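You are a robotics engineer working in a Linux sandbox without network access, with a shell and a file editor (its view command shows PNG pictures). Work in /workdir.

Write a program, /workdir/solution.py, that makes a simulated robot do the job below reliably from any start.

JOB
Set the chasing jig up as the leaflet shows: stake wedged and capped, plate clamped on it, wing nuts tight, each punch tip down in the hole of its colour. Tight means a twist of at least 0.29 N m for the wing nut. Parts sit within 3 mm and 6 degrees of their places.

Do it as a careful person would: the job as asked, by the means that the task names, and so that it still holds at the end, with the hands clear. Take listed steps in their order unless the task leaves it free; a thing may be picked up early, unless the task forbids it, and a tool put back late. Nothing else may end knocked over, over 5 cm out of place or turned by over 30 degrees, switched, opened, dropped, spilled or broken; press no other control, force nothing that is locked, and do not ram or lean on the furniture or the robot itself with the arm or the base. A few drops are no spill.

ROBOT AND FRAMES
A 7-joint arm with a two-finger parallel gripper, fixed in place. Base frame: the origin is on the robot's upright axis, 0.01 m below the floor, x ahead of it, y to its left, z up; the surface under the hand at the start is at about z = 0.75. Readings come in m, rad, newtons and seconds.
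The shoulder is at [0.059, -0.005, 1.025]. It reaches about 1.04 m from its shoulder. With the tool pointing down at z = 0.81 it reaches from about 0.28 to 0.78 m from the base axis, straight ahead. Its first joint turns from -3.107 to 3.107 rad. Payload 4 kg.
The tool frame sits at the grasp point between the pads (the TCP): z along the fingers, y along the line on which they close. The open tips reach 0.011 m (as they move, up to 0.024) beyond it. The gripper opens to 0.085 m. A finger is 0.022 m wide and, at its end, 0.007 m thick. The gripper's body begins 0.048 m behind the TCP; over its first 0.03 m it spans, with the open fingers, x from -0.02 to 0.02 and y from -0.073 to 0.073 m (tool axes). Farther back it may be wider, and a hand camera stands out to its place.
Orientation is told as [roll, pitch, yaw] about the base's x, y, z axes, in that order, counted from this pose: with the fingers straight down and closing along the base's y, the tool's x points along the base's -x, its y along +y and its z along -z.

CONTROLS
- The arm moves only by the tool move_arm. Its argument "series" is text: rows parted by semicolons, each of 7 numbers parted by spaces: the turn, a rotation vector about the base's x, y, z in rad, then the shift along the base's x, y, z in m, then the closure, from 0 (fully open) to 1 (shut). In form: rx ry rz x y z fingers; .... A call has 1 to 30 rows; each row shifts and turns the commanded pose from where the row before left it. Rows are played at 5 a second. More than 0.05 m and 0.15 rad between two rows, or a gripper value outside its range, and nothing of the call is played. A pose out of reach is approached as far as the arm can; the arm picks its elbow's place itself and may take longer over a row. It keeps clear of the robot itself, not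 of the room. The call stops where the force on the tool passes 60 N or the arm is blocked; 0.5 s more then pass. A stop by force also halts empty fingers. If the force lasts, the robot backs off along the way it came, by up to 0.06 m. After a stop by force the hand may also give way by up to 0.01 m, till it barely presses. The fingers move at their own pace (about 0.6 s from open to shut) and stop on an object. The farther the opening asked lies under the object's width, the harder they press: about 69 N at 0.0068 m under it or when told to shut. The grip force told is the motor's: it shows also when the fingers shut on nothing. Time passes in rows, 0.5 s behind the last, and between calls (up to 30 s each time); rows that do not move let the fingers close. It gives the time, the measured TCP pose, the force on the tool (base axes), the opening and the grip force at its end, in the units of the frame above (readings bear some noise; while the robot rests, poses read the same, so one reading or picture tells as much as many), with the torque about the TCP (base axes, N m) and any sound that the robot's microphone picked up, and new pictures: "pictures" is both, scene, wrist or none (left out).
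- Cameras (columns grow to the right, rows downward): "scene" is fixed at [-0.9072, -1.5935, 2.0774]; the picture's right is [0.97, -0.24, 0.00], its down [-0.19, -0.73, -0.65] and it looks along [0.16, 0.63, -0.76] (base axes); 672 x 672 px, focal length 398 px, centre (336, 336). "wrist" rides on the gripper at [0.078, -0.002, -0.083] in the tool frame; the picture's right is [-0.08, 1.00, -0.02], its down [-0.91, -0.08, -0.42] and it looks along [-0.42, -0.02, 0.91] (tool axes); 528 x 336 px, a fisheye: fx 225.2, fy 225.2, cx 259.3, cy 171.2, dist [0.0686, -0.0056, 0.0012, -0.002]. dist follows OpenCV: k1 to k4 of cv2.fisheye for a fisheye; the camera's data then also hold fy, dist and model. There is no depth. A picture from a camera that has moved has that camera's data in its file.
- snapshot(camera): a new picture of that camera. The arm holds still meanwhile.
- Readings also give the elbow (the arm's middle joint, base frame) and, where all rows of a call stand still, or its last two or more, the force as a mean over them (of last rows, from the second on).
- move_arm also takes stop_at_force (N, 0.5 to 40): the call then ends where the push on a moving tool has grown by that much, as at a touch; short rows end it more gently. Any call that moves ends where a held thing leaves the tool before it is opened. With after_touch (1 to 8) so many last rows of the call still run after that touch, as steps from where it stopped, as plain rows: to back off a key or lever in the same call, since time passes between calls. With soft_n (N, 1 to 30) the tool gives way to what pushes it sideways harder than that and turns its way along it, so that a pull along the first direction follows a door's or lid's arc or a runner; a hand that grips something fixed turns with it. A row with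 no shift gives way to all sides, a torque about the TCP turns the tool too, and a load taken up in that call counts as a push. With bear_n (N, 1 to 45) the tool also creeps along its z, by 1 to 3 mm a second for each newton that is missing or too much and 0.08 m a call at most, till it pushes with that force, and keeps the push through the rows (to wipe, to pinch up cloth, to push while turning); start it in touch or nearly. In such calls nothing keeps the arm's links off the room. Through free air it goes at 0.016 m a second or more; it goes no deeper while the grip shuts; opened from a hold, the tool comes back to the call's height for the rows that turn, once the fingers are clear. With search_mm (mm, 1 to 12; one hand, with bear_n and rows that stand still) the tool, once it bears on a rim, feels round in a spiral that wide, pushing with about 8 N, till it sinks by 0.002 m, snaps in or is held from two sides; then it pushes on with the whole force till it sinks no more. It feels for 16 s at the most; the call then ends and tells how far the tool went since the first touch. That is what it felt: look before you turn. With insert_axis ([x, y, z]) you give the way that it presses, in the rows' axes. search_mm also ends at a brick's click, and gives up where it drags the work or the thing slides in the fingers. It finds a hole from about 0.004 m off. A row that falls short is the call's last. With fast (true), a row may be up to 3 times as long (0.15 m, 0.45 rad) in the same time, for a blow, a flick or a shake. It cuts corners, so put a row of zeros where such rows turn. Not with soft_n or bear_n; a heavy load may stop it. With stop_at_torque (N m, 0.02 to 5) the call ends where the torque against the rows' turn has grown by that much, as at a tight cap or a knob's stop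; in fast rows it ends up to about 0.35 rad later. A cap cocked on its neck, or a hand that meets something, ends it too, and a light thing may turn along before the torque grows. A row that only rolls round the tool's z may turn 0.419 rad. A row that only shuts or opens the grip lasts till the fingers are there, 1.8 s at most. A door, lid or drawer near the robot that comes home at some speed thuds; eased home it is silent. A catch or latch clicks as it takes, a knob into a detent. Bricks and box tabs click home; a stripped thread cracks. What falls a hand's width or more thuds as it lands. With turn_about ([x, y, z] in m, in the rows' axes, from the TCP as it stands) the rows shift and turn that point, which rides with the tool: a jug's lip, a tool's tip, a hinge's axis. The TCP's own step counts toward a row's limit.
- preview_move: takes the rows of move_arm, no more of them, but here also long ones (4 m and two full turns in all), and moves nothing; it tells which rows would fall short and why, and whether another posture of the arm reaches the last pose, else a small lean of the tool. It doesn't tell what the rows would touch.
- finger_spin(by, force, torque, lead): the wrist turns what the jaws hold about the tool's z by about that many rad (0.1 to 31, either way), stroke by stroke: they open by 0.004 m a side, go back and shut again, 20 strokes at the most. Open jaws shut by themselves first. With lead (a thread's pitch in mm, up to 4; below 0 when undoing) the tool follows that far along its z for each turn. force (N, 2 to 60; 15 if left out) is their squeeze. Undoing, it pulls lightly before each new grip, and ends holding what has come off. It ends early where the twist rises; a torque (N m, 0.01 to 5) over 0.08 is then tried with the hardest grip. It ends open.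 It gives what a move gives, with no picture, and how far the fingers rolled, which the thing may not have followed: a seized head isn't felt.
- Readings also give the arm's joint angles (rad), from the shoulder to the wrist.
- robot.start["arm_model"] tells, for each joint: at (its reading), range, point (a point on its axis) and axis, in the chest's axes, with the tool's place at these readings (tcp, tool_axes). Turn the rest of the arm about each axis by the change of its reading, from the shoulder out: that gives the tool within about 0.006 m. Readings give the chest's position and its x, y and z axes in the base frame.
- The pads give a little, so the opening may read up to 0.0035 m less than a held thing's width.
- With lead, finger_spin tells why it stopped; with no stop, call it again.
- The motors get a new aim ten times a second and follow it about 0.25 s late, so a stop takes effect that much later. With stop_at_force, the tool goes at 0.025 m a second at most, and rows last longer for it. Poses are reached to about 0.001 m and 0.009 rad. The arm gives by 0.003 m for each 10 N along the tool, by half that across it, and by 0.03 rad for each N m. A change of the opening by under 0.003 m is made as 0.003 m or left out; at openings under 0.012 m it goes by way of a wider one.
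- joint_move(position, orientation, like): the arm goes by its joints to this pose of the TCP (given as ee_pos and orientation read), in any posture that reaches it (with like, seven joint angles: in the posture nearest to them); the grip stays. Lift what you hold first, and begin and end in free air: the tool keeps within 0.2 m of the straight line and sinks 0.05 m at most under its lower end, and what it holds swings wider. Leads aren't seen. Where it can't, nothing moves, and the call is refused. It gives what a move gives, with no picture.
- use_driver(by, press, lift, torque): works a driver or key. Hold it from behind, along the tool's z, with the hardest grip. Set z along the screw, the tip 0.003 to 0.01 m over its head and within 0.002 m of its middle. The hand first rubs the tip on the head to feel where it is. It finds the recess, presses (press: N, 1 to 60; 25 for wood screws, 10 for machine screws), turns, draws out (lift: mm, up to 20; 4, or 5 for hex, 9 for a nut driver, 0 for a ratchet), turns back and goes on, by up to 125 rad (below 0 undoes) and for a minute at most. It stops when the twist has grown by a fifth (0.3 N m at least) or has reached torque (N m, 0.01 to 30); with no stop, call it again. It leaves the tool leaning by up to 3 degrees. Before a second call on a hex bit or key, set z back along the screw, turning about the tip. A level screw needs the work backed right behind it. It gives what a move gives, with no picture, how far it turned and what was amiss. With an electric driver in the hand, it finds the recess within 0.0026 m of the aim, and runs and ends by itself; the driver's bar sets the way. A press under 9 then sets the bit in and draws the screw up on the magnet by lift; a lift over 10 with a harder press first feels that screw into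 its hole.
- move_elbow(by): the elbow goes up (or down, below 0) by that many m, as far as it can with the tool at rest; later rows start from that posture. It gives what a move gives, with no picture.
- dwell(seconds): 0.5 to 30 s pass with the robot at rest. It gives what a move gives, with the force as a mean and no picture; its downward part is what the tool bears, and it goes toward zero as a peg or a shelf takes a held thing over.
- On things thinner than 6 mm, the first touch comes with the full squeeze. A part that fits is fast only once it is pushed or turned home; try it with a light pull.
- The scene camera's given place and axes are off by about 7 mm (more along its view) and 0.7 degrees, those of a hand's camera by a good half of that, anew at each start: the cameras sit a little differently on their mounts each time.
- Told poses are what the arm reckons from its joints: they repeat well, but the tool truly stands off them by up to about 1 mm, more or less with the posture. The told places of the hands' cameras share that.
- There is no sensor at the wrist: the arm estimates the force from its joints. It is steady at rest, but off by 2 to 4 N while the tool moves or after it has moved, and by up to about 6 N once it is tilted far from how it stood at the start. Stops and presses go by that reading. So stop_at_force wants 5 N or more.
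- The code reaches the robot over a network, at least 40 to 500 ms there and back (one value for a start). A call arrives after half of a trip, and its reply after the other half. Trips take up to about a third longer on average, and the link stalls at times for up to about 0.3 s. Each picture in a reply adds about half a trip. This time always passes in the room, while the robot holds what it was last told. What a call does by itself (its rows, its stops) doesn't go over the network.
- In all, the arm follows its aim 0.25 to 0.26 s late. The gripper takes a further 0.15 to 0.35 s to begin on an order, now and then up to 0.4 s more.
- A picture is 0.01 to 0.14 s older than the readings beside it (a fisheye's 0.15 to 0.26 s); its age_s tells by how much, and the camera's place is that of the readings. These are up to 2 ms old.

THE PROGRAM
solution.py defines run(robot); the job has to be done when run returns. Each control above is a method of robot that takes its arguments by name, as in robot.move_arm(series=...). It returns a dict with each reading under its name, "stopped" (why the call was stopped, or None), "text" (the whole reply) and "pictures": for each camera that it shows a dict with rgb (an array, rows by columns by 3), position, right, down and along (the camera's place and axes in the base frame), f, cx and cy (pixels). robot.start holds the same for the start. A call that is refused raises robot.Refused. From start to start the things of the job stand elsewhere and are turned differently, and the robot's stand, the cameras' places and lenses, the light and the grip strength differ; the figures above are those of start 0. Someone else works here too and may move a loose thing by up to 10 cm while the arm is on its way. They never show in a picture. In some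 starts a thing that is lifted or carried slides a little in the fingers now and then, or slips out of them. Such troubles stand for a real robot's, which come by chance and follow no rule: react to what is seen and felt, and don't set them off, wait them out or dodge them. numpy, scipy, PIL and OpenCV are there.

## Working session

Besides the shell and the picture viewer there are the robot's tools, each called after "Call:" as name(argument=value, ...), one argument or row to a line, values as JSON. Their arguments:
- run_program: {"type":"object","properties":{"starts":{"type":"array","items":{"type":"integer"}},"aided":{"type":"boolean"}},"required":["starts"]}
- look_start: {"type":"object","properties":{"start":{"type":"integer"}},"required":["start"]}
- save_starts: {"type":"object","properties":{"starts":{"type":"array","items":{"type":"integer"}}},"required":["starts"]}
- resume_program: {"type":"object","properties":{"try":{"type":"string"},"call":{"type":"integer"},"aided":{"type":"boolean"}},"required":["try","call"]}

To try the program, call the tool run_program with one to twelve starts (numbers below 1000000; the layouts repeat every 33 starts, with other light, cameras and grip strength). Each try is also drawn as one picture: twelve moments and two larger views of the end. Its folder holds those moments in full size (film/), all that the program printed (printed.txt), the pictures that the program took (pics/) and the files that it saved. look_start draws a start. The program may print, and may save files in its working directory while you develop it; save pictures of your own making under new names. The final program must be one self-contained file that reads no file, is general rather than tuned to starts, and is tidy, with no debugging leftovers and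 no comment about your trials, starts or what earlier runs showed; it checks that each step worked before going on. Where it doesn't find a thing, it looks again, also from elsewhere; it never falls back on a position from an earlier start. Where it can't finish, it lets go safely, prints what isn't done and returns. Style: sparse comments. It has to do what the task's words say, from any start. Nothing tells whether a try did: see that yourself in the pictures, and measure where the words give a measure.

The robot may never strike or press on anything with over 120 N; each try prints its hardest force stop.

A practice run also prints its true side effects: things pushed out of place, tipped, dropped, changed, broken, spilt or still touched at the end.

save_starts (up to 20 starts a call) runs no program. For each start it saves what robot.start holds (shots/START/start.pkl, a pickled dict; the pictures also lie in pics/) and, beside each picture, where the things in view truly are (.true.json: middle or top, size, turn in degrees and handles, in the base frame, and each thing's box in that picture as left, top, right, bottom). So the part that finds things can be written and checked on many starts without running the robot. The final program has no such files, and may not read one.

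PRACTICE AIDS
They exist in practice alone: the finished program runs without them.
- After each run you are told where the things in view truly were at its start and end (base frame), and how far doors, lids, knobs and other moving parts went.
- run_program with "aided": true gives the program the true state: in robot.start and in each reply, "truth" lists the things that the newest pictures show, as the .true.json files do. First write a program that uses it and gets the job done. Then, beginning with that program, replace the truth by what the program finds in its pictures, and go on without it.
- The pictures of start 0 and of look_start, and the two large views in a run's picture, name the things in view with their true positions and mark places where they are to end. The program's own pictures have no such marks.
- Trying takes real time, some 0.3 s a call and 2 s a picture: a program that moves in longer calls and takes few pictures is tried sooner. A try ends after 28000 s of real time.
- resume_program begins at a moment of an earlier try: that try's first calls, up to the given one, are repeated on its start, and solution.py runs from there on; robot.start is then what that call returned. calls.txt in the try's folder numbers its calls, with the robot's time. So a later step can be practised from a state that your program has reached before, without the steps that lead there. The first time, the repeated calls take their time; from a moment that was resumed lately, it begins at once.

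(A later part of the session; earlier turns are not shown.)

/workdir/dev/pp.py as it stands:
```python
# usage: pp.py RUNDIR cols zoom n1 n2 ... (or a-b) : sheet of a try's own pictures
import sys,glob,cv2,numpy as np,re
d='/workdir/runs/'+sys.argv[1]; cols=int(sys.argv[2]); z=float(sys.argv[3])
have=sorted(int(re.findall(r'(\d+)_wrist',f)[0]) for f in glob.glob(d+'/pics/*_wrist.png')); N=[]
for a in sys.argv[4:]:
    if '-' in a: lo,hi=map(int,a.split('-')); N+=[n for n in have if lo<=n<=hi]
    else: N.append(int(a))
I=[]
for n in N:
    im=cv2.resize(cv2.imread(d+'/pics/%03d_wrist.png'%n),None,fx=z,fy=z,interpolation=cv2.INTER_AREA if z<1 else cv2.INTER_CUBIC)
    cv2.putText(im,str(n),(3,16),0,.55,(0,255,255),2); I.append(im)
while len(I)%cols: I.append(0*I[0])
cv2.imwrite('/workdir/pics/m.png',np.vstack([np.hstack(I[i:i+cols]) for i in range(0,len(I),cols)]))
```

Call:
run_program(
  starts=[3119,3120,3121,3122,3123,3124,3125,3126,3127,3128,3129,3130],
)

```text
start 3119: the program ran to its end; ended at 1433 s after 554 calls; force stops 0; side effects: the hand isn't clear of cb dog1; picture: runs/102_start3119/film.png
truly, at the start (base frame, m): round steel stake middle [0.151, 0.777, 0.78], turned -31.0 degrees; pale wedge middle [-0.046, 0.715, 0.75], turned -95.0 degrees; leather cap middle [0.041, 0.798, 0.749], turned -140.0 degrees; fish scale plate middle [0.096, 0.569, 0.749], turned -16.0 degrees; clamp dog middle [0.739, 0.196, 0.745], turned 3.0 degrees; clamp dog middle [0.167, 0.396, 0.745], turned -21.0 degrees; clamp dog middle [0.429, 0.239, 0.745], turned -101.0 degrees; red banded punch middle [0.513, 0.332, 0.797], turned 168.0 degrees; yellow banded punch middle [0.638, 0.275, 0.797], turned 126.0 degrees; green banded punch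 middle [0.555, 0.313, 0.797], turned -59.0 degrees; blue banded punch middle [0.596, 0.294, 0.797], turned -61.0 degrees; wing nut middle [0.496, 0.212, 0.748], turned 143.0 degrees; wing nut middle [0.375, 0.253, 0.748], turned -151.0 degrees; stake keeper middle [0.212, 0.674, 0.76], turned -37.0 degrees
truly, at the end (base frame, m): round steel stake middle [0.311, 0.466, 0.814], turned -37.0 degrees; pale wedge middle [0.299, 0.451, 0.797], turned -37.0 degrees; leather cap middle [0.311, 0.466, 0.851], turned -133.0 degrees; fish scale plate middle [0.311, 0.465, 0.87], turned -39.0 degrees; clamp dog middle [0.35, 0.374, 0.885], turned -67.0 degrees; clamp dog middle [0.372, 0.547, 0.885], turned 53.0 degrees; clamp dog middle [0.211, 0.479, 0.885], turned 172.0 degrees; red banded punch middle [0.513, 0.332, 0.797], turned 168.0 degrees; yellow banded punch middle [0.638, 0.275, 0.797], turned 126.0 degrees; green banded punch middle [0.555, 0.313, 0.797], turned -59.0 degrees; blue banded punch middle [0.596, 0.294, 0.797], turned -61.0 degrees; wing nut middle [0.439, 0.644, 0.747], turned 74.0 degrees; leaflet middle [0.535, 0.751, 0.876], turned -39.0 degrees; stake keeper middle [0.212, 0.674, 0.76], turned -37.0 degrees; punch stand middle [0.576, 0.304, 0.766], turned -25.0 degrees; chasing beater middle [0.852, 0.507, 0.761], turned 7.0 degrees
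Wing nut tightened with 0.67 N m.
Stopped because the way was not free. Not done: start wing nut 2, tighten wing nut 2, start wing nut 3, tighten wing nut 3, rack punch 1, rack punch 2, rack punch 3, rack punch 4, check the clamped plate.

start 3120: the program ran to its end; ended at 1868 s after 781 calls; force stops 0; side effects: none; picture: runs/102_start3120/film.png
truly, at the start (base frame, m): round steel stake middle [0.754, 0.067, 0.784], turned -111.0 degrees; pale wedge middle [0.801, 0.401, 0.754], turned -26.0 degrees; leather cap middle [0.549, 0.467, 0.752], turned 82.0 degrees; fish scale plate middle [0.533, 0.267, 0.753], turned -129.0 degrees; clamp dog middle [0.468, -0.227, 0.748], turned 111.0 degrees; clamp dog middle [0.621, -0.477, 0.748], turned -41.0 degrees; clamp dog middle [0.561, -0.495, 0.748], turned 41.0 degrees; red banded punch middle [0.685, -0.312, 0.802], turned 91.0 degrees; yellow banded punch middle [0.617, -0.378, 0.802], turned 13.0 degrees; green banded punch middle [0.718, -0.279, 0.802], turned -72.0 degrees; blue banded punch middle [0.651, -0.345, 0.802], turned -114.0 degrees; wing nut middle [0.378, -0.44, 0.751], turned -38.0 degrees; wing nut middle [0.408, -0.038, 0.751], turned 10.0 degrees; wing nut middle [0.513, -0.419, 0.751], turned -165.0 degrees
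truly, at the end (base frame, m): 
Wing nut tightened with 0.66 N m.
Wing nut tightened with 0.65 N m.
Wing nut tightened with 0.50 N m.
The chasing jig is set up.

start 3121: the program ran to its end; ended at 1582 s after 823 calls; force stops 0; side effects: none; picture: runs/102_start3121/film.png
truly, at the start (base frame, m): round steel stake middle [0.674, 0.299, 0.789], turned 32.0 degrees; pale wedge middle [0.353, 0.658, 0.76], turned -40.0 degrees; leather cap middle [0.237, 0.702, 0.759], turned 24.0 degrees; fish scale plate middle [0.392, 0.469, 0.759], turned -36.0 degrees; clamp dog middle [0.724, -0.058, 0.755], turned -163.0 degrees; clamp dog middle [0.679, 0.033, 0.755], turned -71.0 degrees; clamp dog middle [0.469, -0.032, 0.755], turned -25.0 degrees; red banded punch middle [0.61, -0.162, 0.806], turned -128.0 degrees; yellow banded punch middle [0.587, -0.075, 0.806], turned 128.0 degrees; green banded punch middle [0.575, -0.031, 0.806], turned 41.0 degrees; blue banded punch middle [0.598, -0.118, 0.806], turned -157.0 degrees; wing nut middle [0.372, 0.064, 0.758], turned 100.0 degrees; wing nut middle [0.511, -0.232, 0.758], turned 12.0 degrees; wing nut middle [0.741, -0.209, 0.758], turned -146.0 degrees
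truly, at the end (base frame, m): fish scale plate middle [0.481, 0.229, 0.878], turned -41.0 degrees; clamp dog middle [0.447, 0.136, 0.893], turned -110.0 degrees; clamp dog middle [0.577, 0.247, 0.893], turned 11.0 degrees; clamp dog middle [0.416, 0.304, 0.893], turned 130.0 degrees; red banded punch middle [0.458, 0.055, 0.825], turned -102.0 degrees; yellow banded punch middle [0.504, 0.063, 0.825], turned 166.0 degrees; green banded punch middle [0.551, 0.072, 0.825], turned 54.0 degrees; blue banded punch middle [0.597, 0.081, 0.825], turned -132.0 degrees; wing nut middle [0.578, 0.247, 0.909], turned 95.0 degrees; wing nut middle [0.415, 0.306, 0.909], turned 111.0 degrees; wing nut middle [0.446, 0.135, 0.909], turned -95.0 degrees; stake keeper middle [0.596, 0.484, 0.77], turned -31.0 degrees
Wing nut tightened with 0.78 N m.
Wing nut tightened with 0.59 N m.
Wing nut tightened with 0.62 N m.
The chasing jig is set up.

start 3122: the program ran to its end; ended at 1569 s after 778 calls; force stops 0; side effects: none; picture: runs/102_start3122/film.png
truly, at the start (base frame, m): round steel stake middle [0.616, 0.108, 0.788], turned 105.0 degrees; pale wedge middle [0.324, 0.397, 0.759], turned 126.0 degrees; leather cap middle [0.638, 0.401, 0.758], turned 118.0 degrees; fish scale plate middle [0.384, 0.219, 0.758], turned 17.0 degrees; clamp dog middle [0.272, -0.055, 0.754], turned -102.0 degrees; clamp dog middle [0.374, -0.347, 0.754], turned 90.0 degrees; clamp dog middle [0.293, -0.211, 0.754], turned 44.0 degrees; red banded punch middle [0.426, -0.452, 0.805], turned -160.0 degrees; yellow banded punch middle [0.443, -0.41, 0.805], turned -38.0 degrees; green banded punch middle [0.476, -0.326, 0.805], turned 159.0 degrees; blue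 banded punch middle [0.459, -0.368, 0.805], turned 96.0 degrees; wing nut middle [0.259, -0.364, 0.757], turned -144.0 degrees; wing nut middle [0.318, -0.308, 0.757], turned 146.0 degrees; wing nut middle [0.533, -0.393, 0.757], turned -40.0 degrees; stake keeper middle [0.555, 0.245, 0.769], turned -106.0 degrees; leaflet middle [0.797, 0.018, 0.887], turned -97.0 degrees
truly, at the end (base frame, m): pale wedge middle [0.409, -0.013, 0.805], turned -91.0 degrees; fish scale plate middle [0.428, -0.015, 0.877], turned -15.0 degrees; clamp dog middle [0.528, -0.015, 0.892], turned 0.0 degrees; clamp dog middle [0.378, -0.099, 0.892], turned -121.0 degrees; clamp dog middle [0.381, 0.074, 0.892], turned 119.0 degrees; red banded punch middle [0.371, -0.179, 0.823], turned -132.0 degrees; yellow banded punch middle [0.419, -0.181, 0.823], turned 17.0 degrees; green banded punch middle [0.466, -0.182, 0.823], turned 142.0 degrees; blue banded punch middle [0.514, -0.183, 0.823], turned 120.0 degrees; wing nut middle [0.38, 0.075, 0.908], turned 112.0 degrees; wing nut middle [0.529, -0.016, 0.908], turned 102.0 degrees; wing nut middle [0.376, -0.1, 0.908], turned 78.0 degrees; stake keeper middle [0.555, 0.245, 0.769], turned -106.0 degrees; leaflet middle [0.797, 0.018, 0.887], turned -97.0 degrees
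Wing nut tightened with 0.69 N m.
Wing nut tightened with 0.89 N m.
Wing nut tightened with 1.02 N m.
The chasing jig is set up.

start 3123: the program ran to its end; ended at 1916 s after 873 calls; force stops 0; side effects: none; picture: runs/102_start3123/film.png
truly, at the start (base frame, m): round steel stake middle [0.501, 0.601, 0.786], turned 58.0 degrees; pale wedge middle [0.523, 0.698, 0.756], turned 104.0 degrees; leather cap middle [0.318, 0.663, 0.755], turned 33.0 degrees; fish scale plate middle [0.349, 0.482, 0.755], turned 19.0 degrees; clamp dog middle [0.549, -0.131, 0.751], turned 12.0 degrees; clamp dog middle [0.759, -0.219, 0.751], turned -145.0 degrees; clamp dog middle [0.544, -0.216, 0.751], turned 164.0 degrees; red banded punch middle [0.669, -0.109, 0.804], turned 29.0 degrees; yellow banded punch middle [0.631, -0.024, 0.804], turned -74.0 degrees; green banded punch middle [0.612, 0.019, 0.804], turned 128.0 degrees; blue banded punch middle [0.65, -0.066, 0.804], turned 71.0 degrees; wing nut middle [0.469, -0.004, 0.754], turned 134.0 degrees; wing nut middle [0.348, 0.182, 0.754], turned 160.0 degrees; wing nut middle [0.744, 0.047, 0.754], turned -20.0 degrees; punch stand middle [0.64, -0.045, 0.773], turned -66.0 degrees
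truly, at the end (base frame, m): pale wedge middle [0.475, 0.252, 0.805], turned -76.0 degrees; fish scale plate middle [0.494, 0.256, 0.878], turned 3.0 degrees; clamp dog middle [0.594, 0.281, 0.894], turned 15.0 degrees; clamp dog middle [0.466, 0.158, 0.894], turned -106.0 degrees; clamp dog middle [0.423, 0.331, 0.894], turned 133.0 degrees; red banded punch middle [0.482, 0.076, 0.823], turned 44.0 degrees; yellow banded punch middle [0.529, 0.087, 0.823], turned -49.0 degrees; green banded punch middle [0.577, 0.099, 0.823], turned 142.0 degrees; blue banded punch middle [0.624, 0.111, 0.823], turned 89.0 degrees; wing nut middle [0.423, 0.332, 0.91], turned 131.0 degrees; wing nut middle [0.595, 0.281, 0.91], turned -61.0 degrees; wing nut middle [0.466, 0.157, 0.91], turned -78.0 degrees; stake keeper middle [0.579, 0.515, 0.767], turned -84.0 degrees; leaflet middle [0.784, 0.357, 0.884], turned -82.0 degrees; punch stand middle [0.64, -0.045, 0.773], turned -66.0 degrees
Wing nut tightened with 0.66 N m.
Wing nut tightened with 0.76 N m.
Wing nut tightened with 0.68 N m.
The chasing jig is set up.

start 3124: the program ran to its end; ended at 1449 s after 762 calls; force stops 0; side effects: none; picture: runs/102_start3124/film.png
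truly, at the start (base frame, m): round steel stake middle [0.358, 0.829, 0.766], turned -144.0 degrees; pale wedge middle [0.278, 0.737, 0.74], turned 102.0 degrees; leather cap middle [0.492, 0.593, 0.738], turned 95.0 degrees; fish scale plate middle [0.143, 0.596, 0.739], turned -19.0 degrees; clamp dog middle [0.303, 0.285, 0.735], turned 166.0 degrees; clamp dog middle [0.68, 0.358, 0.735], turned -31.0 degrees; clamp dog middle [0.46, 0.13, 0.735], turned -81.0 degrees; red banded punch middle [0.746, 0.199, 0.782], turned -72.0 degrees; yellow banded punch middle [0.68, 0.249, 0.782], turned 91.0 degrees; green banded punch middle [0.713, 0.224, 0.782], turned -1.0 degrees; blue banded punch middle [0.646, 0.273, 0.782], turned 45.0 degrees; wing nut middle [0.615, 0.461, 0.737], turned -87.0 degrees; stake keeper middle [0.337, 0.613, 0.749], turned -36.0 degrees
truly, at the end (base frame, m): fish scale plate middle [0.409, 0.419, 0.847], turned -52.0 degrees; clamp dog middle [0.322, 0.447, 0.861], turned 162.0 degrees; clamp dog middle [0.476, 0.48, 0.861], turned 43.0 degrees; clamp dog middle [0.427, 0.331, 0.861], turned -78.0 degrees; red banded punch middle [0.475, 0.274, 0.798], turned -89.0 degrees; yellow banded punch middle [0.507, 0.301, 0.798], turned 149.0 degrees; green banded punch middle [0.54, 0.331, 0.798], turned 10.0 degrees; blue banded punch middle [0.572, 0.36, 0.798], turned 47.0 degrees; wing nut middle [0.321, 0.447, 0.876], turned -99.0 degrees; wing nut middle [0.428, 0.329, 0.876], turned -109.0 degrees; wing nut middle [0.476, 0.481, 0.876], turned -113.0 degrees; stake keeper middle [0.337, 0.613, 0.749], turned -36.0 degrees; punch stand middle [0.696, 0.236, 0.754], turned -37.0 degrees
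Wing nut tightened with 0.74 N m.
Wing nut tightened with 0.78 N m.
Wing nut tightened with 0.78 N m.
The chasing jig is set up.

start 3125: the program ran to its end; ended at 1693 s after 827 calls; force stops 0; side effects: none; picture: runs/102_start3125/film.png
truly, at the start (base frame, m): round steel stake middle [0.221, 0.676, 0.788], turned 78.0 degrees; pale wedge middle [0.118, 0.653, 0.759], turned 49.0 degrees; leather cap middle [0.038, 0.604, 0.757], turned -17.0 degrees; fish scale plate middle [0.15, 0.47, 0.758], turned 110.0 degrees; clamp dog middle [0.667, 0.234, 0.753], turned -115.0 degrees; clamp dog middle [0.334, 0.126, 0.753], turned 9.0 degrees; clamp dog middle [0.594, 0.341, 0.753], turned 102.0 degrees; red banded punch middle [0.652, -0.005, 0.806], turned -51.0 degrees; yellow banded punch middle [0.579, 0.051, 0.806], turned 64.0 degrees; green banded punch middle [0.542, 0.08, 0.806], turned -105.0 degrees; blue banded punch middle [0.615, 0.023, 0.806], turned 137.0 degrees; wing nut middle [0.313, 0.195, 0.756], turned -14.0 degrees; wing nut middle [0.525, -0.025, 0.756], turned 169.0 degrees; wing nut middle [0.387, 0.062, 0.756], turned -172.0 degrees; punch stand middle [0.597, 0.037, 0.775], turned -38.0 degrees
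truly, at the end (base frame, m): pale wedge middle [0.375, 0.301, 0.806], turned -57.0 degrees; fish scale plate middle [0.391, 0.312, 0.88], turned 54.0 degrees; clamp dog middle [0.398, 0.21, 0.895], turned -87.0 degrees; clamp dog middle [0.301, 0.357, 0.895], turned 153.0 degrees; clamp dog middle [0.476, 0.367, 0.895], turned 33.0 degrees; red banded punch middle [0.441, 0.139, 0.825], turned -34.0 degrees; yellow banded punch middle [0.48, 0.165, 0.825], turned 85.0 degrees; green banded punch middle [0.522, 0.192, 0.825], turned -87.0 degrees; blue banded punch middle [0.562, 0.218, 0.825], turned 172.0 degrees; wing nut middle [0.478, 0.368, 0.911], turned 104.0 degrees; wing nut middle [0.398, 0.209, 0.911], turned -64.0 degrees; wing nut middle [0.299, 0.358, 0.911], turned -51.0 degrees; stake keeper middle [0.387, 0.583, 0.79], turned -71.0 degrees; leaflet middle [0.669, 0.516, 0.878], turned -52.0 degrees
Wing nut tightened with 0.99 N m.
Wing nut tightened with 0.70 N m.
Wing nut tightened with 0.69 N m.
The chasing jig is set up.

start 3126: the program ran to its end; ended at 1600 s after 816 calls; force stops 0; side effects: none; picture: runs/102_start3126/film.png
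truly, at the start (base frame, m): round steel stake middle [0.17, 0.775, 0.773], turned -56.0 degrees; pale wedge middle [0.429, 0.675, 0.743], turned -152.0 degrees; leather cap middle [0.25, 0.663, 0.741], turned -166.0 degrees; fish scale plate middle [0.149, 0.552, 0.742], turned 165.0 degrees; clamp dog middle [0.511, 0.185, 0.737], turned -169.0 degrees; clamp dog middle [0.562, 0.144, 0.737], turned 51.0 degrees; clamp dog middle [0.481, 0.024, 0.737], turned 151.0 degrees; red banded punch middle [0.653, 0.287, 0.79], turned -87.0 degrees; yellow banded punch middle [0.714, 0.16, 0.79], turned 132.0 degrees; green banded punch middle [0.673, 0.245, 0.79], turned -148.0 degrees; blue banded punch middle [0.693, 0.202, 0.79], turned -138.0 degrees; wing nut middle [0.323, 0.197, 0.74], turned 65.0 degrees; wing nut middle [0.624, -0.046, 0.74], turned -32.0 degrees; wing nut middle [0.566, -0.125, 0.74], turned -11.0 degrees
truly, at the end (base frame, m): pale wedge middle [0.364, 0.37, 0.791], turned -58.0 degrees; fish scale plate middle [0.382, 0.381, 0.865], turned 153.0 degrees; clamp dog middle [0.467, 0.435, 0.881], turned 32.0 degrees; clamp dog middle [0.29, 0.428, 0.881], turned 151.0 degrees; clamp dog middle [0.385, 0.277, 0.881], turned -87.0 degrees; red banded punch middle [0.426, 0.203, 0.81], turned -90.0 degrees; yellow banded punch middle [0.469, 0.23, 0.81], turned 166.0 degrees; green banded punch middle [0.509, 0.256, 0.81], turned -174.0 degrees; blue banded punch middle [0.551, 0.283, 0.81], turned -132.0 degrees; wing nut middle [0.469, 0.436, 0.898], turned -98.0 degrees; wing nut middle [0.289, 0.429, 0.898], turned -82.0 degrees; wing nut middle [0.385, 0.276, 0.898], turned 47.0 degrees; stake keeper middle [0.349, 0.593, 0.753],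 turned -66.0 degrees
Wing nut tightened with 0.59 N m.
Wing nut tightened with 0.71 N m.
Wing nut tightened with 0.86 N m.
The chasing jig is set up.

start 3127: the program ran to its end; ended at 1563 s after 781 calls; force stops 0; side effects: none; picture: runs/102_start3127/film.png
truly, at the start (base frame, m): round steel stake middle [0.504, 0.389, 0.788], turned -90.0 degrees; pale wedge middle [0.377, 0.586, 0.758], turned 46.0 degrees; leather cap middle [0.264, 0.595, 0.757], turned -23.0 degrees; fish scale plate middle [0.079, 0.463, 0.757], turned 120.0 degrees; clamp dog middle [0.533, -0.051, 0.753], turned -161.0 degrees; clamp dog middle [0.595, -0.101, 0.753], turned -59.0 degrees; clamp dog middle [0.233, 0.238, 0.753], turned 91.0 degrees; red banded punch middle [0.748, 0.113, 0.805], turned 84.0 degrees; yellow banded punch middle [0.687, 0.182, 0.805], turned 53.0 degrees; green banded punch middle [0.657, 0.216, 0.805], turned 95.0 degrees; blue banded punch middle [0.718, 0.147, 0.805], turned -37.0 degrees; wing nut middle [0.305, 0.106, 0.756], turned -31.0 degrees
truly, at the end (base frame, m): pale wedge middle [0.361, 0.269, 0.805], turned -52.0 degrees; fish scale plate middle [0.376, 0.282, 0.878], turned 68.0 degrees; clamp dog middle [0.283, 0.319, 0.894], turned 157.0 degrees; clamp dog middle [0.39, 0.181, 0.894], turned -83.0 degrees; clamp dog middle [0.456, 0.343, 0.894], turned 38.0 degrees; red banded punch middle [0.437, 0.113, 0.824], turned 94.0 degrees; yellow banded punch middle [0.476, 0.143, 0.824], turned 96.0 degrees; green banded punch middle [0.514, 0.172, 0.824], turned 88.0 degrees; blue banded punch middle [0.552, 0.202, 0.824], turned -24.0 degrees; wing nut middle [0.39, 0.179, 0.91], turned 136.0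 degrees; wing nut middle [0.282, 0.319, 0.91], turned -12.0 degrees; wing nut middle [0.457, 0.343, 0.91], turned 152.0 degrees; stake keeper middle [0.334, 0.504, 0.768], turned -43.0 degrees; leaflet middle [0.661, 0.524, 0.884], turned -47.0 degrees
Wing nut tightened with 0.74 N m.
Wing nut tightened with 0.74 N m.
Wing nut tightened with 0.77 N m.
The chasing jig is set up.

start 3128: the program ran to its end; ended at 3555 s after 1131 calls; force stops 1, the hardest at 105 N; side effects: none; picture: runs/102_start3128/film.png
truly, at the start (base frame, m): round steel stake middle [0.759, 0.313, 0.779], turned 81.0 degrees; pale wedge middle [0.688, 0.408, 0.752], turned -93.0 degrees; leather cap middle [0.576, 0.49, 0.751], turned 172.0 degrees; fish scale plate middle [0.528, 0.269, 0.751], turned 18.0 degrees; clamp dog middle [0.364, 0.017, 0.747], turned 10.0 degrees; clamp dog middle [0.721, -0.171, 0.747], turned -151.0 degrees; clamp dog middle [0.333, -0.182, 0.747], turned 115.0 degrees; red banded punch middle [0.514, -0.374, 0.795], turned 51.0 degrees; yellow banded punch middle [0.52, -0.333, 0.795], turned 8.0 degrees; green banded punch middle [0.527, -0.291, 0.795], turned 153.0 degrees; blue banded punch middle [0.534, -0.25, 0.795], turned -5.0 degrees; wing nut middle [0.3, -0.371, 0.75], turned -105.0 degrees; wing nut middle [0.517, -0.177, 0.75], turned -128.0 degrees; wing nut middle [0.643, -0.478, 0.75], turned 68.0 degrees; punch stand middle [0.524, -0.312, 0.767], turned -99.0 degrees; chasing beater middle [0.71, -0.418, 0.762], turned -43.0 degrees
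truly, at the end (base frame, m): fish scale plate middle [0.527, 0.036, 0.862], turned 3.0 degrees; clamp dog middle [0.501, 0.124, 0.886], turned 106.0 degrees; stake keeper middle [0.736, 0.185, 0.761], turned -55.0 degrees; leaflet middle [0.887, -0.107, 0.87], turned -103.0 degrees
Stopped because the dog can't be taken where it lies. Not done: set dog 3, start wing nut 1, tighten wing nut 1, start wing nut 2, tighten wing nut 2, start wing nut 3, tighten wing nut 3, rack punch 1, rack punch 2, rack punch 3, rack punch 4, check the clamped plate.

start 3129: the program ran to its end; ended at 1638 s after 815 calls; force stops 0; side effects: none; picture: runs/102_start3129/film.png
truly, at the start (base frame, m): round steel stake middle [0.451, 0.66, 0.78], turned 10.0 degrees; pale wedge middle [0.196, 0.697, 0.753], turned 14.0 degrees; leather cap middle [0.332, 0.758, 0.752], turned -62.0 degrees; fish scale plate middle [0.266, 0.488, 0.752], turned -150.0 degrees; clamp dog middle [0.424, 0.132, 0.748], turned 7.0 degrees; clamp dog middle [0.64, -0.029, 0.748], turned -105.0 degrees; clamp dog middle [0.654, 0.357, 0.748], turned -172.0 degrees; red banded punch middle [0.693, 0.079, 0.795], turned -4.0 degrees; yellow banded punch middle [0.654, 0.153, 0.795], turned -14.0 degrees; blue banded punch middle [0.674, 0.116, 0.795], turned -53.0 degrees; wing nut middle [0.301, 0.313, 0.751], turned -97.0 degrees
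truly, at the end (base frame, m): fish scale plate middle [0.435, 0.346, 0.862], turned -146.0 degrees; clamp dog middle [0.352, 0.383, 0.876], turned 156.0 degrees; clamp dog middle [0.447, 0.256, 0.876], turned -83.0 degrees; clamp dog middle [0.51, 0.402, 0.876], turned 37.0 degrees; red banded punch middle [0.489, 0.193, 0.813], turned 16.0 degrees; yellow banded punch middle [0.524, 0.22, 0.813], turned -5.0 degrees; green banded punch middle [0.56, 0.246, 0.813], turned -178.0 degrees; blue banded punch middle [0.595, 0.272, 0.813], turned -39.0 degrees; wing nut middle [0.35, 0.383, 0.891], turned -162.0 degrees; wing nut middle [0.51, 0.403, 0.891], turned 1.0 degrees; wing nut middle [0.447, 0.254, 0.891], turned -9.0 degrees; stake keeper middle [0.374, 0.624, 0.762], turned 8.0 degrees
Wing nut tightened with 0.80 N m.
Wing nut tightened with 0.65 N m.
Wing nut tightened with 0.60 N m.
The chasing jig is set up.

start 3130: the program ran to its end; ended at 1587 s after 819 calls; force stops 0; side effects: none; picture: runs/102_start3130/film.png
truly, at the start (base frame, m): round steel stake middle [0.171, 0.666, 0.77], turned 22.0 degrees; pale wedge middle [-0.128, 0.728, 0.744], turned -177.0 degrees; leather cap middle [0.299, 0.699, 0.742], turned 95.0 degrees; fish scale plate middle [0.006, 0.821, 0.743], turned 103.0 degrees; clamp dog middle [0.451, 0.405, 0.739], turned 180.0 degrees; clamp dog middle [0.439, 0.179, 0.739], turned -20.0 degrees; clamp dog middle [0.502, 0.54, 0.739], turned -114.0 degrees; red banded punch middle [0.589, 0.321, 0.786], turned -149.0 degrees; yellow banded punch middle [0.622, 0.295, 0.786], turned -59.0 degrees; green banded punch middle [0.654, 0.269, 0.786], turned -96.0 degrees; blue banded punch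 middle [0.556, 0.347, 0.786], turned 163.0 degrees; wing nut middle [0.563, 0.436, 0.741], turned -43.0 degrees; wing nut middle [0.263, 0.285, 0.741], turned -167.0 degrees; wing nut middle [0.428, 0.29, 0.741], turned -78.0 degrees; punch stand middle [0.605, 0.308, 0.759], turned -38.0 degrees
truly, at the end (base frame, m): fish scale plate middle [0.243, 0.506, 0.853], turned 178.0 degrees; clamp dog middle [0.154, 0.529, 0.867], turned 167.0 degrees; clamp dog middle [0.269, 0.419, 0.867], turned -73.0 degrees; clamp dog middle [0.306, 0.574, 0.867], turned 46.0 degrees; red banded punch middle [0.32, 0.365, 0.803], turned -135.0 degrees; yellow banded punch middle [0.351, 0.396, 0.803], turned -42.0 degrees; green banded punch middle [0.381, 0.429, 0.803], turned -63.0 degrees; blue banded punch middle [0.41, 0.461, 0.803], turned -178.0 degrees; wing nut middle [0.306, 0.575, 0.882], turned -179.0 degrees; wing nut middle [0.152, 0.529, 0.882], turned 13.0 degrees; wing nut middle [0.269, 0.418, 0.882], turned -2.0 degrees; stake keeper middle [0.121, 0.724, 0.753], turned -24.0 degrees; leaflet middle [0.519, 0.763, 0.874], turned -44.0 degrees
Wing nut tightened with 0.98 N m.
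Wing nut tightened with 0.73 N m.
Wing nut tightened with 0.73 N m.
The chasing jig is set up.
```

```bash
cd /workdir; grep -v -E "s (move_arm|joint_move)$" runs/102_start3128/calls.txt | head; ls runs/102_start3128; ls runs/102_start3128/pics/*wrist.png | sed 's/.*\///;s/_.*//' | sort -n | head -130 | tr '\n' ' '; python3 dev/pp.py 102_start3128 6 0.5 195-330
```

```text
calls.txt
film
film.png
pics
printed.txt
solution.py
000 003 006 009 011 014 016 019 022 025 028 030 033 035 038 040 043 048 053 056 062 065 074 081 087 091 096 099 109 126 132 135 139 148 154 159 162 184 196 198 202 206 215 221 225 230 233 242 252 255 257 261 264 266 268 270 272 274 276 279 284 286 290 292 295 298 302 307 309 313 315 318 322 326 328 331 333 335 337 339 341 344 346 348 350 352 354 356 359 361 363 365 367 369 371 373 378 380 382 384 386 391 395 399 401 403 405 407 409 412 415 417 419 421 423 426 428 430 432 434 438 442 447 451 453 456 461 463 466 468 
```

View /workdir/pics/m.png

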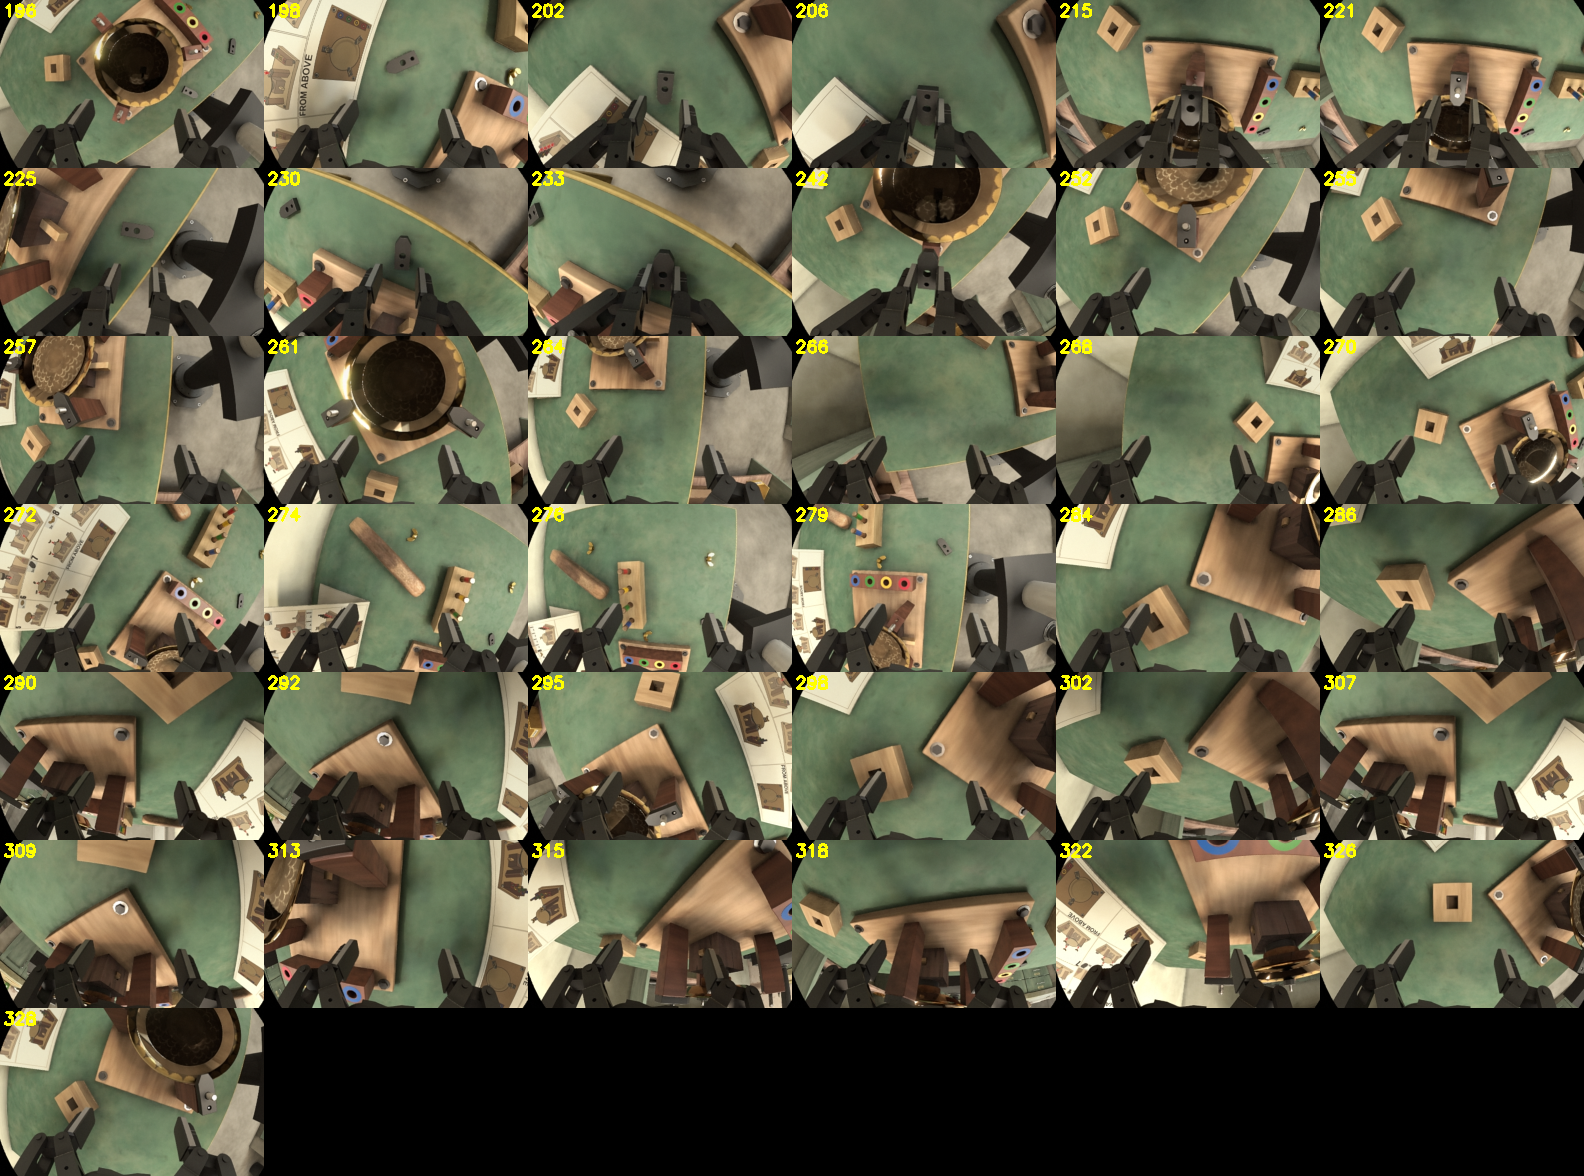

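```bash
cd /workdir && cat > dev/dur.py <<'E'
# usage: dur.py RUNDIR from to : durations of calls
import sys
L=[l.split() for l in open('/workdir/runs/%s/calls.txt'%sys.argv[1])]
print(' '.join('%s%s:%.1f'%(b[0],b[3][0],float(b[1])-float(a[1])) for a,b in zip(L,L[1:]) if int(sys.argv[2])<=int(b[0])<=int(sys.argv[3])))
E
python3 dev/dur.py 102_start3128 165 205; python3 - <<'E'
import glob,re
n=sorted(int(re.findall(r'(\d+)_wrist',f)[0]) for f in glob.glob('/workdir/runs/102_start3128/pics/*wrist.png'))
print([(a,b) for a,b in zip(n,n[1:]) if b-a>6 and a>240])
E
```

```text
165m:0.9 166j:3.3 167m:0.9 168m:2.0 169j:2.9 170m:0.9 171m:2.7 172m:0.9 173m:1.2 174m:0.9 175m:1.4 176m:6.3 177j:2.5 178j:2.4 179j:2.4 180j:2.4 181m:0.8 182m:0.9 183m:1.3 184m:0.9 185m:2.7 186m:1.3 187m:1.4 188m:0.9 189m:1.2 190j:6.2 191m:1.9 192m:0.9 193m:1.5 194j:4.3 195m:1.3 196m:0.8 197m:2.7 198m:1.3 199m:0.8 200m:1.2 201m:1.6 202j:2.4 203j:1.8 204j:2.0 205j:1.7
[(242, 252), (569, 577), (577, 586), (1085, 1096)]
```

```bash
cd /workdir && cat > solution.py <<'E'
def run(robot):
    s = robot.start
    print(s["stopped"], s["ee_pos"], s["finger_gap"], s["ft_force"], s["text"][:60], s["text"][-160:])
E
cp solution.py dev/probe.py; python3 dev/pp.py 102_start3128 6 0.5 549-590 1078-1100
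```

```text
(no output)
```

Call:
resume_program(
  try="102_start3128",
  call=185,
)

```text
start 3128: the program ran to its end; ended at 432 s after 0 calls; force stops 0; side effects: cb dog1 is still touched; picture: runs/103_start3128/film.png
truly, at the start (base frame, m): round steel stake middle [0.759, 0.313, 0.779], turned 81.0 degrees; pale wedge middle [0.688, 0.408, 0.752], turned -93.0 degrees; leather cap middle [0.576, 0.49, 0.751], turned 172.0 degrees; fish scale plate middle [0.528, 0.269, 0.751], turned 18.0 degrees; clamp dog middle [0.364, 0.017, 0.747], turned 10.0 degrees; clamp dog middle [0.721, -0.171, 0.747], turned -151.0 degrees; clamp dog middle [0.333, -0.182, 0.747], turned 115.0 degrees; red banded punch middle [0.514, -0.374, 0.795], turned 51.0 degrees; yellow banded punch middle [0.52, -0.333, 0.795], turned 8.0 degrees; green banded punch middle [0.527, -0.291, 0.795], turned 153.0 degrees; blue banded punch middle [0.534, -0.25, 0.795], turned -5.0 degrees; wing nut middle [0.3, -0.371, 0.75], turned -105.0 degrees; wing nut middle [0.517, -0.177, 0.75], turned -128.0 degrees; wing nut middle [0.643, -0.478, 0.75], turned 68.0 degrees; punch stand middle [0.524, -0.312, 0.767], turned -99.0 degrees; chasing beater middle [0.71, -0.418, 0.762], turned -43.0 degrees
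truly, at the end (base frame, m): fish scale plate middle [0.527, 0.036, 0.862], turned 3.0 degrees; clamp dog middle [0.616, 0.014, 0.876], turned -14.0 degrees; clamp dog middle [0.333, -0.182, 0.747], turned 115.0 degrees; red banded punch middle [0.514, -0.374, 0.795], turned 51.0 degrees; yellow banded punch middle [0.52, -0.333, 0.795], turned 8.0 degrees; green banded punch middle [0.527, -0.291, 0.795], turned 153.0 degrees; blue banded punch middle [0.534, -0.25, 0.795], turned -5.0 degrees; wing nut middle [0.3, -0.371, 0.75], turned -105.0 degrees; stake keeper middle [0.736, 0.185, 0.761], turned -55.0 degrees; leaflet middle [0.887, -0.107, 0.87], turned -103.0 degrees; punch stand middle [0.524, -0.312, 0.767], turned -99.0 degrees
None [0.6182, 0.0137, 0.8976] 0.0208 [0.3, 1.0, 3.1] time: 431.9
ee_pos: [0.6182, 0.0137, 0.8976]
orientation: [- llow a turn about the tool's z of: [3.491, -4.014]
chest position: [0.0, -0.0001, 1.0247]
chest axes: [[1.0, 0.0, 0.0001], [0.0, 1.0, 0.0], [-0.0001, 0.0, 1.0]]
```

View /workdir/pics/m.png

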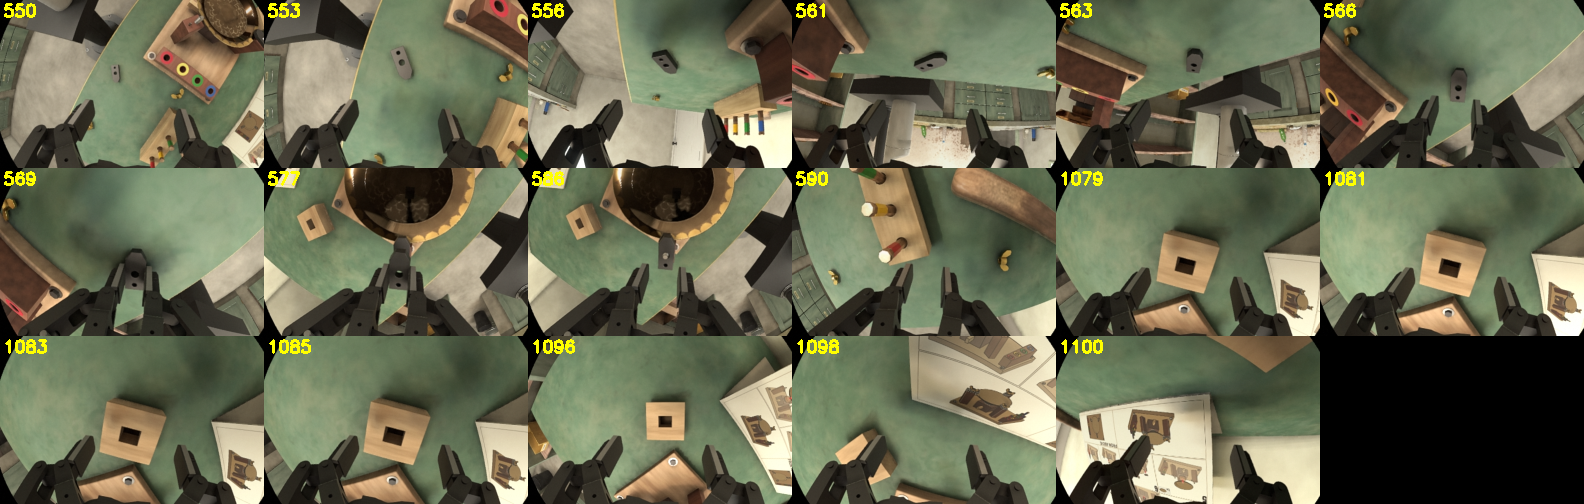

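```bash
cd /workdir && python3 dev/dur.py 102_start3128 205 222; ls runs/102_start3128/pics/*wrist.png | sed 's/.*\///;s/_.*//' | sort -n | tail -1; python3 - <<'E'
L=[l.split() for l in open('/workdir/runs/102_start3128/calls.txt')]
s=''.join(l[3][0] for l in L)
import re
print([(m.start()+1,m.end()) for m in re.finditer('m{5,}',s) if m.start()>220])
E
for n in 1085 1096; do cut -c1-160 runs/102_start3128/pics/${n}_wrist.json; echo; done
```

```text
205j:1.7 206m:0.9 207m:0.9 208m:1.3 209m:0.9 210m:1.4 211m:1.3 212m:6.6 213m:1.4 214m:1.3 215m:1.8 216j:2.6 217m:0.9 218j:4.8 219m:0.9 220j:5.3 221m:0.9 222m:6.9
1199
[(511, 516), (521, 531), (1021, 1026)]
{"position": [0.7973, 0.225, 0.923], "right": [0.7585, -0.6478, -0.0712], "down": [-0.5957, -0.7334, 0.3276], "along": [-0.2643, -0.2061, -0.9421], "f": 236.3, 

{"position": [0.7751, 0.1948, 1.0135], "right": [0.5745, -0.8165, -0.0576], "down": [-0.8009, -0.5753, 0.166], "along": [-0.1687, -0.0493, -0.9844], "f": 236.3,
```

```bash
cd /workdir && python3 dev/dur.py 102_start3128 1015 1030; python3 dev/dur.py 102_start3128 519 533
```

```text
1015m:0.9 1016j:1.5 1017m:0.9 1018m:12.5 1019m:1.5 1020j:2.2 1021m:1.0 1022m:2.7 1023m:6.7 1024m:4.3 1025m:1.9 1026m:1.7 1027j:3.1 1028m:0.9 1029j:5.0 1030m:0.9
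519j:1.6 520j:1.8 521m:0.9 522m:0.9 523m:1.3 524m:0.9 525m:2.4 526m:1.4 527m:6.4 528m:1.5 529m:1.3 530m:1.3 531m:0.9 532j:6.1 533j:5.8
```

Call:
resume_program(
  try="102_start3128",
  call=213,
)

```text
start 3128: the program ran to its end; ended at 485 s after 0 calls; force stops 0; side effects: cb dog0 is still touched; picture: runs/104_start3128/film.png
truly, at the start (base frame, m): round steel stake middle [0.759, 0.313, 0.779], turned 81.0 degrees; pale wedge middle [0.688, 0.408, 0.752], turned -93.0 degrees; leather cap middle [0.576, 0.49, 0.751], turned 172.0 degrees; fish scale plate middle [0.528, 0.269, 0.751], turned 18.0 degrees; clamp dog middle [0.364, 0.017, 0.747], turned 10.0 degrees; clamp dog middle [0.721, -0.171, 0.747], turned -151.0 degrees; clamp dog middle [0.333, -0.182, 0.747], turned 115.0 degrees; red banded punch middle [0.514, -0.374, 0.795], turned 51.0 degrees; yellow banded punch middle [0.52, -0.333, 0.795], turned 8.0 degrees; green banded punch middle [0.527, -0.291, 0.795], turned 153.0 degrees; blue banded punch middle [0.534, -0.25, 0.795], turned -5.0 degrees; wing nut middle [0.3, -0.371, 0.75], turned -105.0 degrees; wing nut middle [0.517, -0.177, 0.75], turned -128.0 degrees; wing nut middle [0.643, -0.478, 0.75], turned 68.0 degrees; punch stand middle [0.524, -0.312, 0.767], turned -99.0 degrees; chasing beater middle [0.71, -0.418, 0.762], turned -43.0 degrees
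truly, at the end (base frame, m): fish scale plate middle [0.527, 0.036, 0.862], turned 3.0 degrees; clamp dog middle [0.5, 0.125, 0.876], turned 106.0 degrees; clamp dog middle [0.616, 0.014, 0.876], turned -14.0 degrees; clamp dog middle [0.333, -0.182, 0.747], turned 115.0 degrees; stake keeper middle [0.736, 0.185, 0.761], turned -55.0 degrees
stopped in row 3: the force on the tool changed by as much as was asked; the commanded pose now lies on the row's line, as far along as the tool got [0.4997, 0.1268, 0.9022] 0.0208 [0.9, 0.2, 0.0] time: 484.9
ee_pos: [0.4997, 0.1268, 0.9022]
orientation: [-  0.0, 1.0]]
stopped in row 3: the force on the tool changed by as much as was asked; the commanded pose now lies on the row's line, as far along as the tool got
```

```bash
cd /workdir && cp dev/probe.py solution.py; sed -n '213p;1024p' runs/102_start3128/calls.txt
```

```text
213 483.8 s move_arm
1024 3223.6 s move_arm
```

Call:
resume_program(
  try="102_start3128",
  call=1024,
)

```text
start 3128: the program ran to its end; ended at 3219 s after 0 calls; force stops 0; side effects: none; picture: runs/105_start3128/film.png
truly, at the start (base frame, m): round steel stake middle [0.759, 0.313, 0.779], turned 81.0 degrees; pale wedge middle [0.688, 0.408, 0.752], turned -93.0 degrees; leather cap middle [0.576, 0.49, 0.751], turned 172.0 degrees; fish scale plate middle [0.528, 0.269, 0.751], turned 18.0 degrees; clamp dog middle [0.364, 0.017, 0.747], turned 10.0 degrees; clamp dog middle [0.721, -0.171, 0.747], turned -151.0 degrees; clamp dog middle [0.333, -0.182, 0.747], turned 115.0 degrees; red banded punch middle [0.514, -0.374, 0.795], turned 51.0 degrees; yellow banded punch middle [0.52, -0.333, 0.795], turned 8.0 degrees; green banded punch middle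 [0.527, -0.291, 0.795], turned 153.0 degrees; blue banded punch middle [0.534, -0.25, 0.795], turned -5.0 degrees; wing nut middle [0.3, -0.371, 0.75], turned -105.0 degrees; wing nut middle [0.517, -0.177, 0.75], turned -128.0 degrees; wing nut middle [0.643, -0.478, 0.75], turned 68.0 degrees; punch stand middle [0.524, -0.312, 0.767], turned -99.0 degrees; chasing beater middle [0.71, -0.418, 0.762], turned -43.0 degrees
truly, at the end (base frame, m): pale wedge middle [0.51, 0.04, 0.796], turned -104.0 degrees; fish scale plate middle [0.527, 0.036, 0.862], turned 3.0 degrees; clamp dog middle [0.616, 0.014, 0.876], turned -14.0 degrees; stake keeper middle [0.736, 0.185, 0.761], turned -55.0 degrees
None [0.695, 0.3612, 0.7668] 0.0 [2.9, -7.3, 8.9] time: 3219.2
ee_pos: [0.695, 0.3612, 0.7668]
orientation: [0  about the tool's z of: [3.316, -2.967]
chest position: [-0.0002, -0.0003, 1.0247]
chest axes: [[1.0, 0.0, 0.0002], [0.0, 1.0, 0.0002], [-0.0002, -0.0002, 1.0]]
```

Call:
resume_program(
  try="102_start3128",
  call=1131,
)

```text
start 3128: the program ran to its end; ended at 3551 s after 0 calls; force stops 0; side effects: none; picture: runs/106_start3128/film.png
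truly, at the start (base frame, m): round steel stake middle [0.759, 0.313, 0.779], turned 81.0 degrees; pale wedge middle [0.688, 0.408, 0.752], turned -93.0 degrees; leather cap middle [0.576, 0.49, 0.751], turned 172.0 degrees; fish scale plate middle [0.528, 0.269, 0.751], turned 18.0 degrees; clamp dog middle [0.364, 0.017, 0.747], turned 10.0 degrees; clamp dog middle [0.721, -0.171, 0.747], turned -151.0 degrees; clamp dog middle [0.333, -0.182, 0.747], turned 115.0 degrees; red banded punch middle [0.514, -0.374, 0.795], turned 51.0 degrees; yellow banded punch middle [0.52, -0.333, 0.795], turned 8.0 degrees; green banded punch middle [0.527, -0.291, 0.795], turned 153.0 degrees; blue banded punch middle [0.534, -0.25, 0.795], turned -5.0 degrees; wing nut middle [0.3, -0.371, 0.75], turned -105.0 degrees; wing nut middle [0.517, -0.177, 0.75], turned -128.0 degrees; wing nut middle [0.643, -0.478, 0.75], turned 68.0 degrees; punch stand middle [0.524, -0.312, 0.767], turned -99.0 degrees; chasing beater middle [0.71, -0.418, 0.762], turned -43.0 degrees
truly, at the end (base frame, m): fish scale plate middle [0.527, 0.036, 0.862], turned 3.0 degrees; clamp dog middle [0.5, 0.125, 0.876], turned 106.0 degrees; clamp dog middle [0.501, 0.124, 0.886], turned 107.0 degrees; stake keeper middle [0.736, 0.185, 0.761], turned -55.0 degrees; leaflet middle [0.887, -0.107, 0.87], turned -103.0 degrees
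None [0.7597, 0.1227, 1.0242] 0.0852 [-0.5, 0.5, -3.8] time: 3550.6
ee_pos: [0.7597, 0.1227, 1.0242]
orientation: [ oints allow a turn about the tool's z of: [4.712, -1.571]
chest position: [0.0, -0.0001, 1.0247]
chest axes: [[1.0, 0.0, 0.0], [0.0, 1.0, 0.0], [0.0, 0.0, 1.0]]
```

```bash
cd /workdir && cp dev/final_102.py solution.py; python3 dev/pp.py 102_start3128 7 0.42 1096-1199
```

```text
(no output)
```

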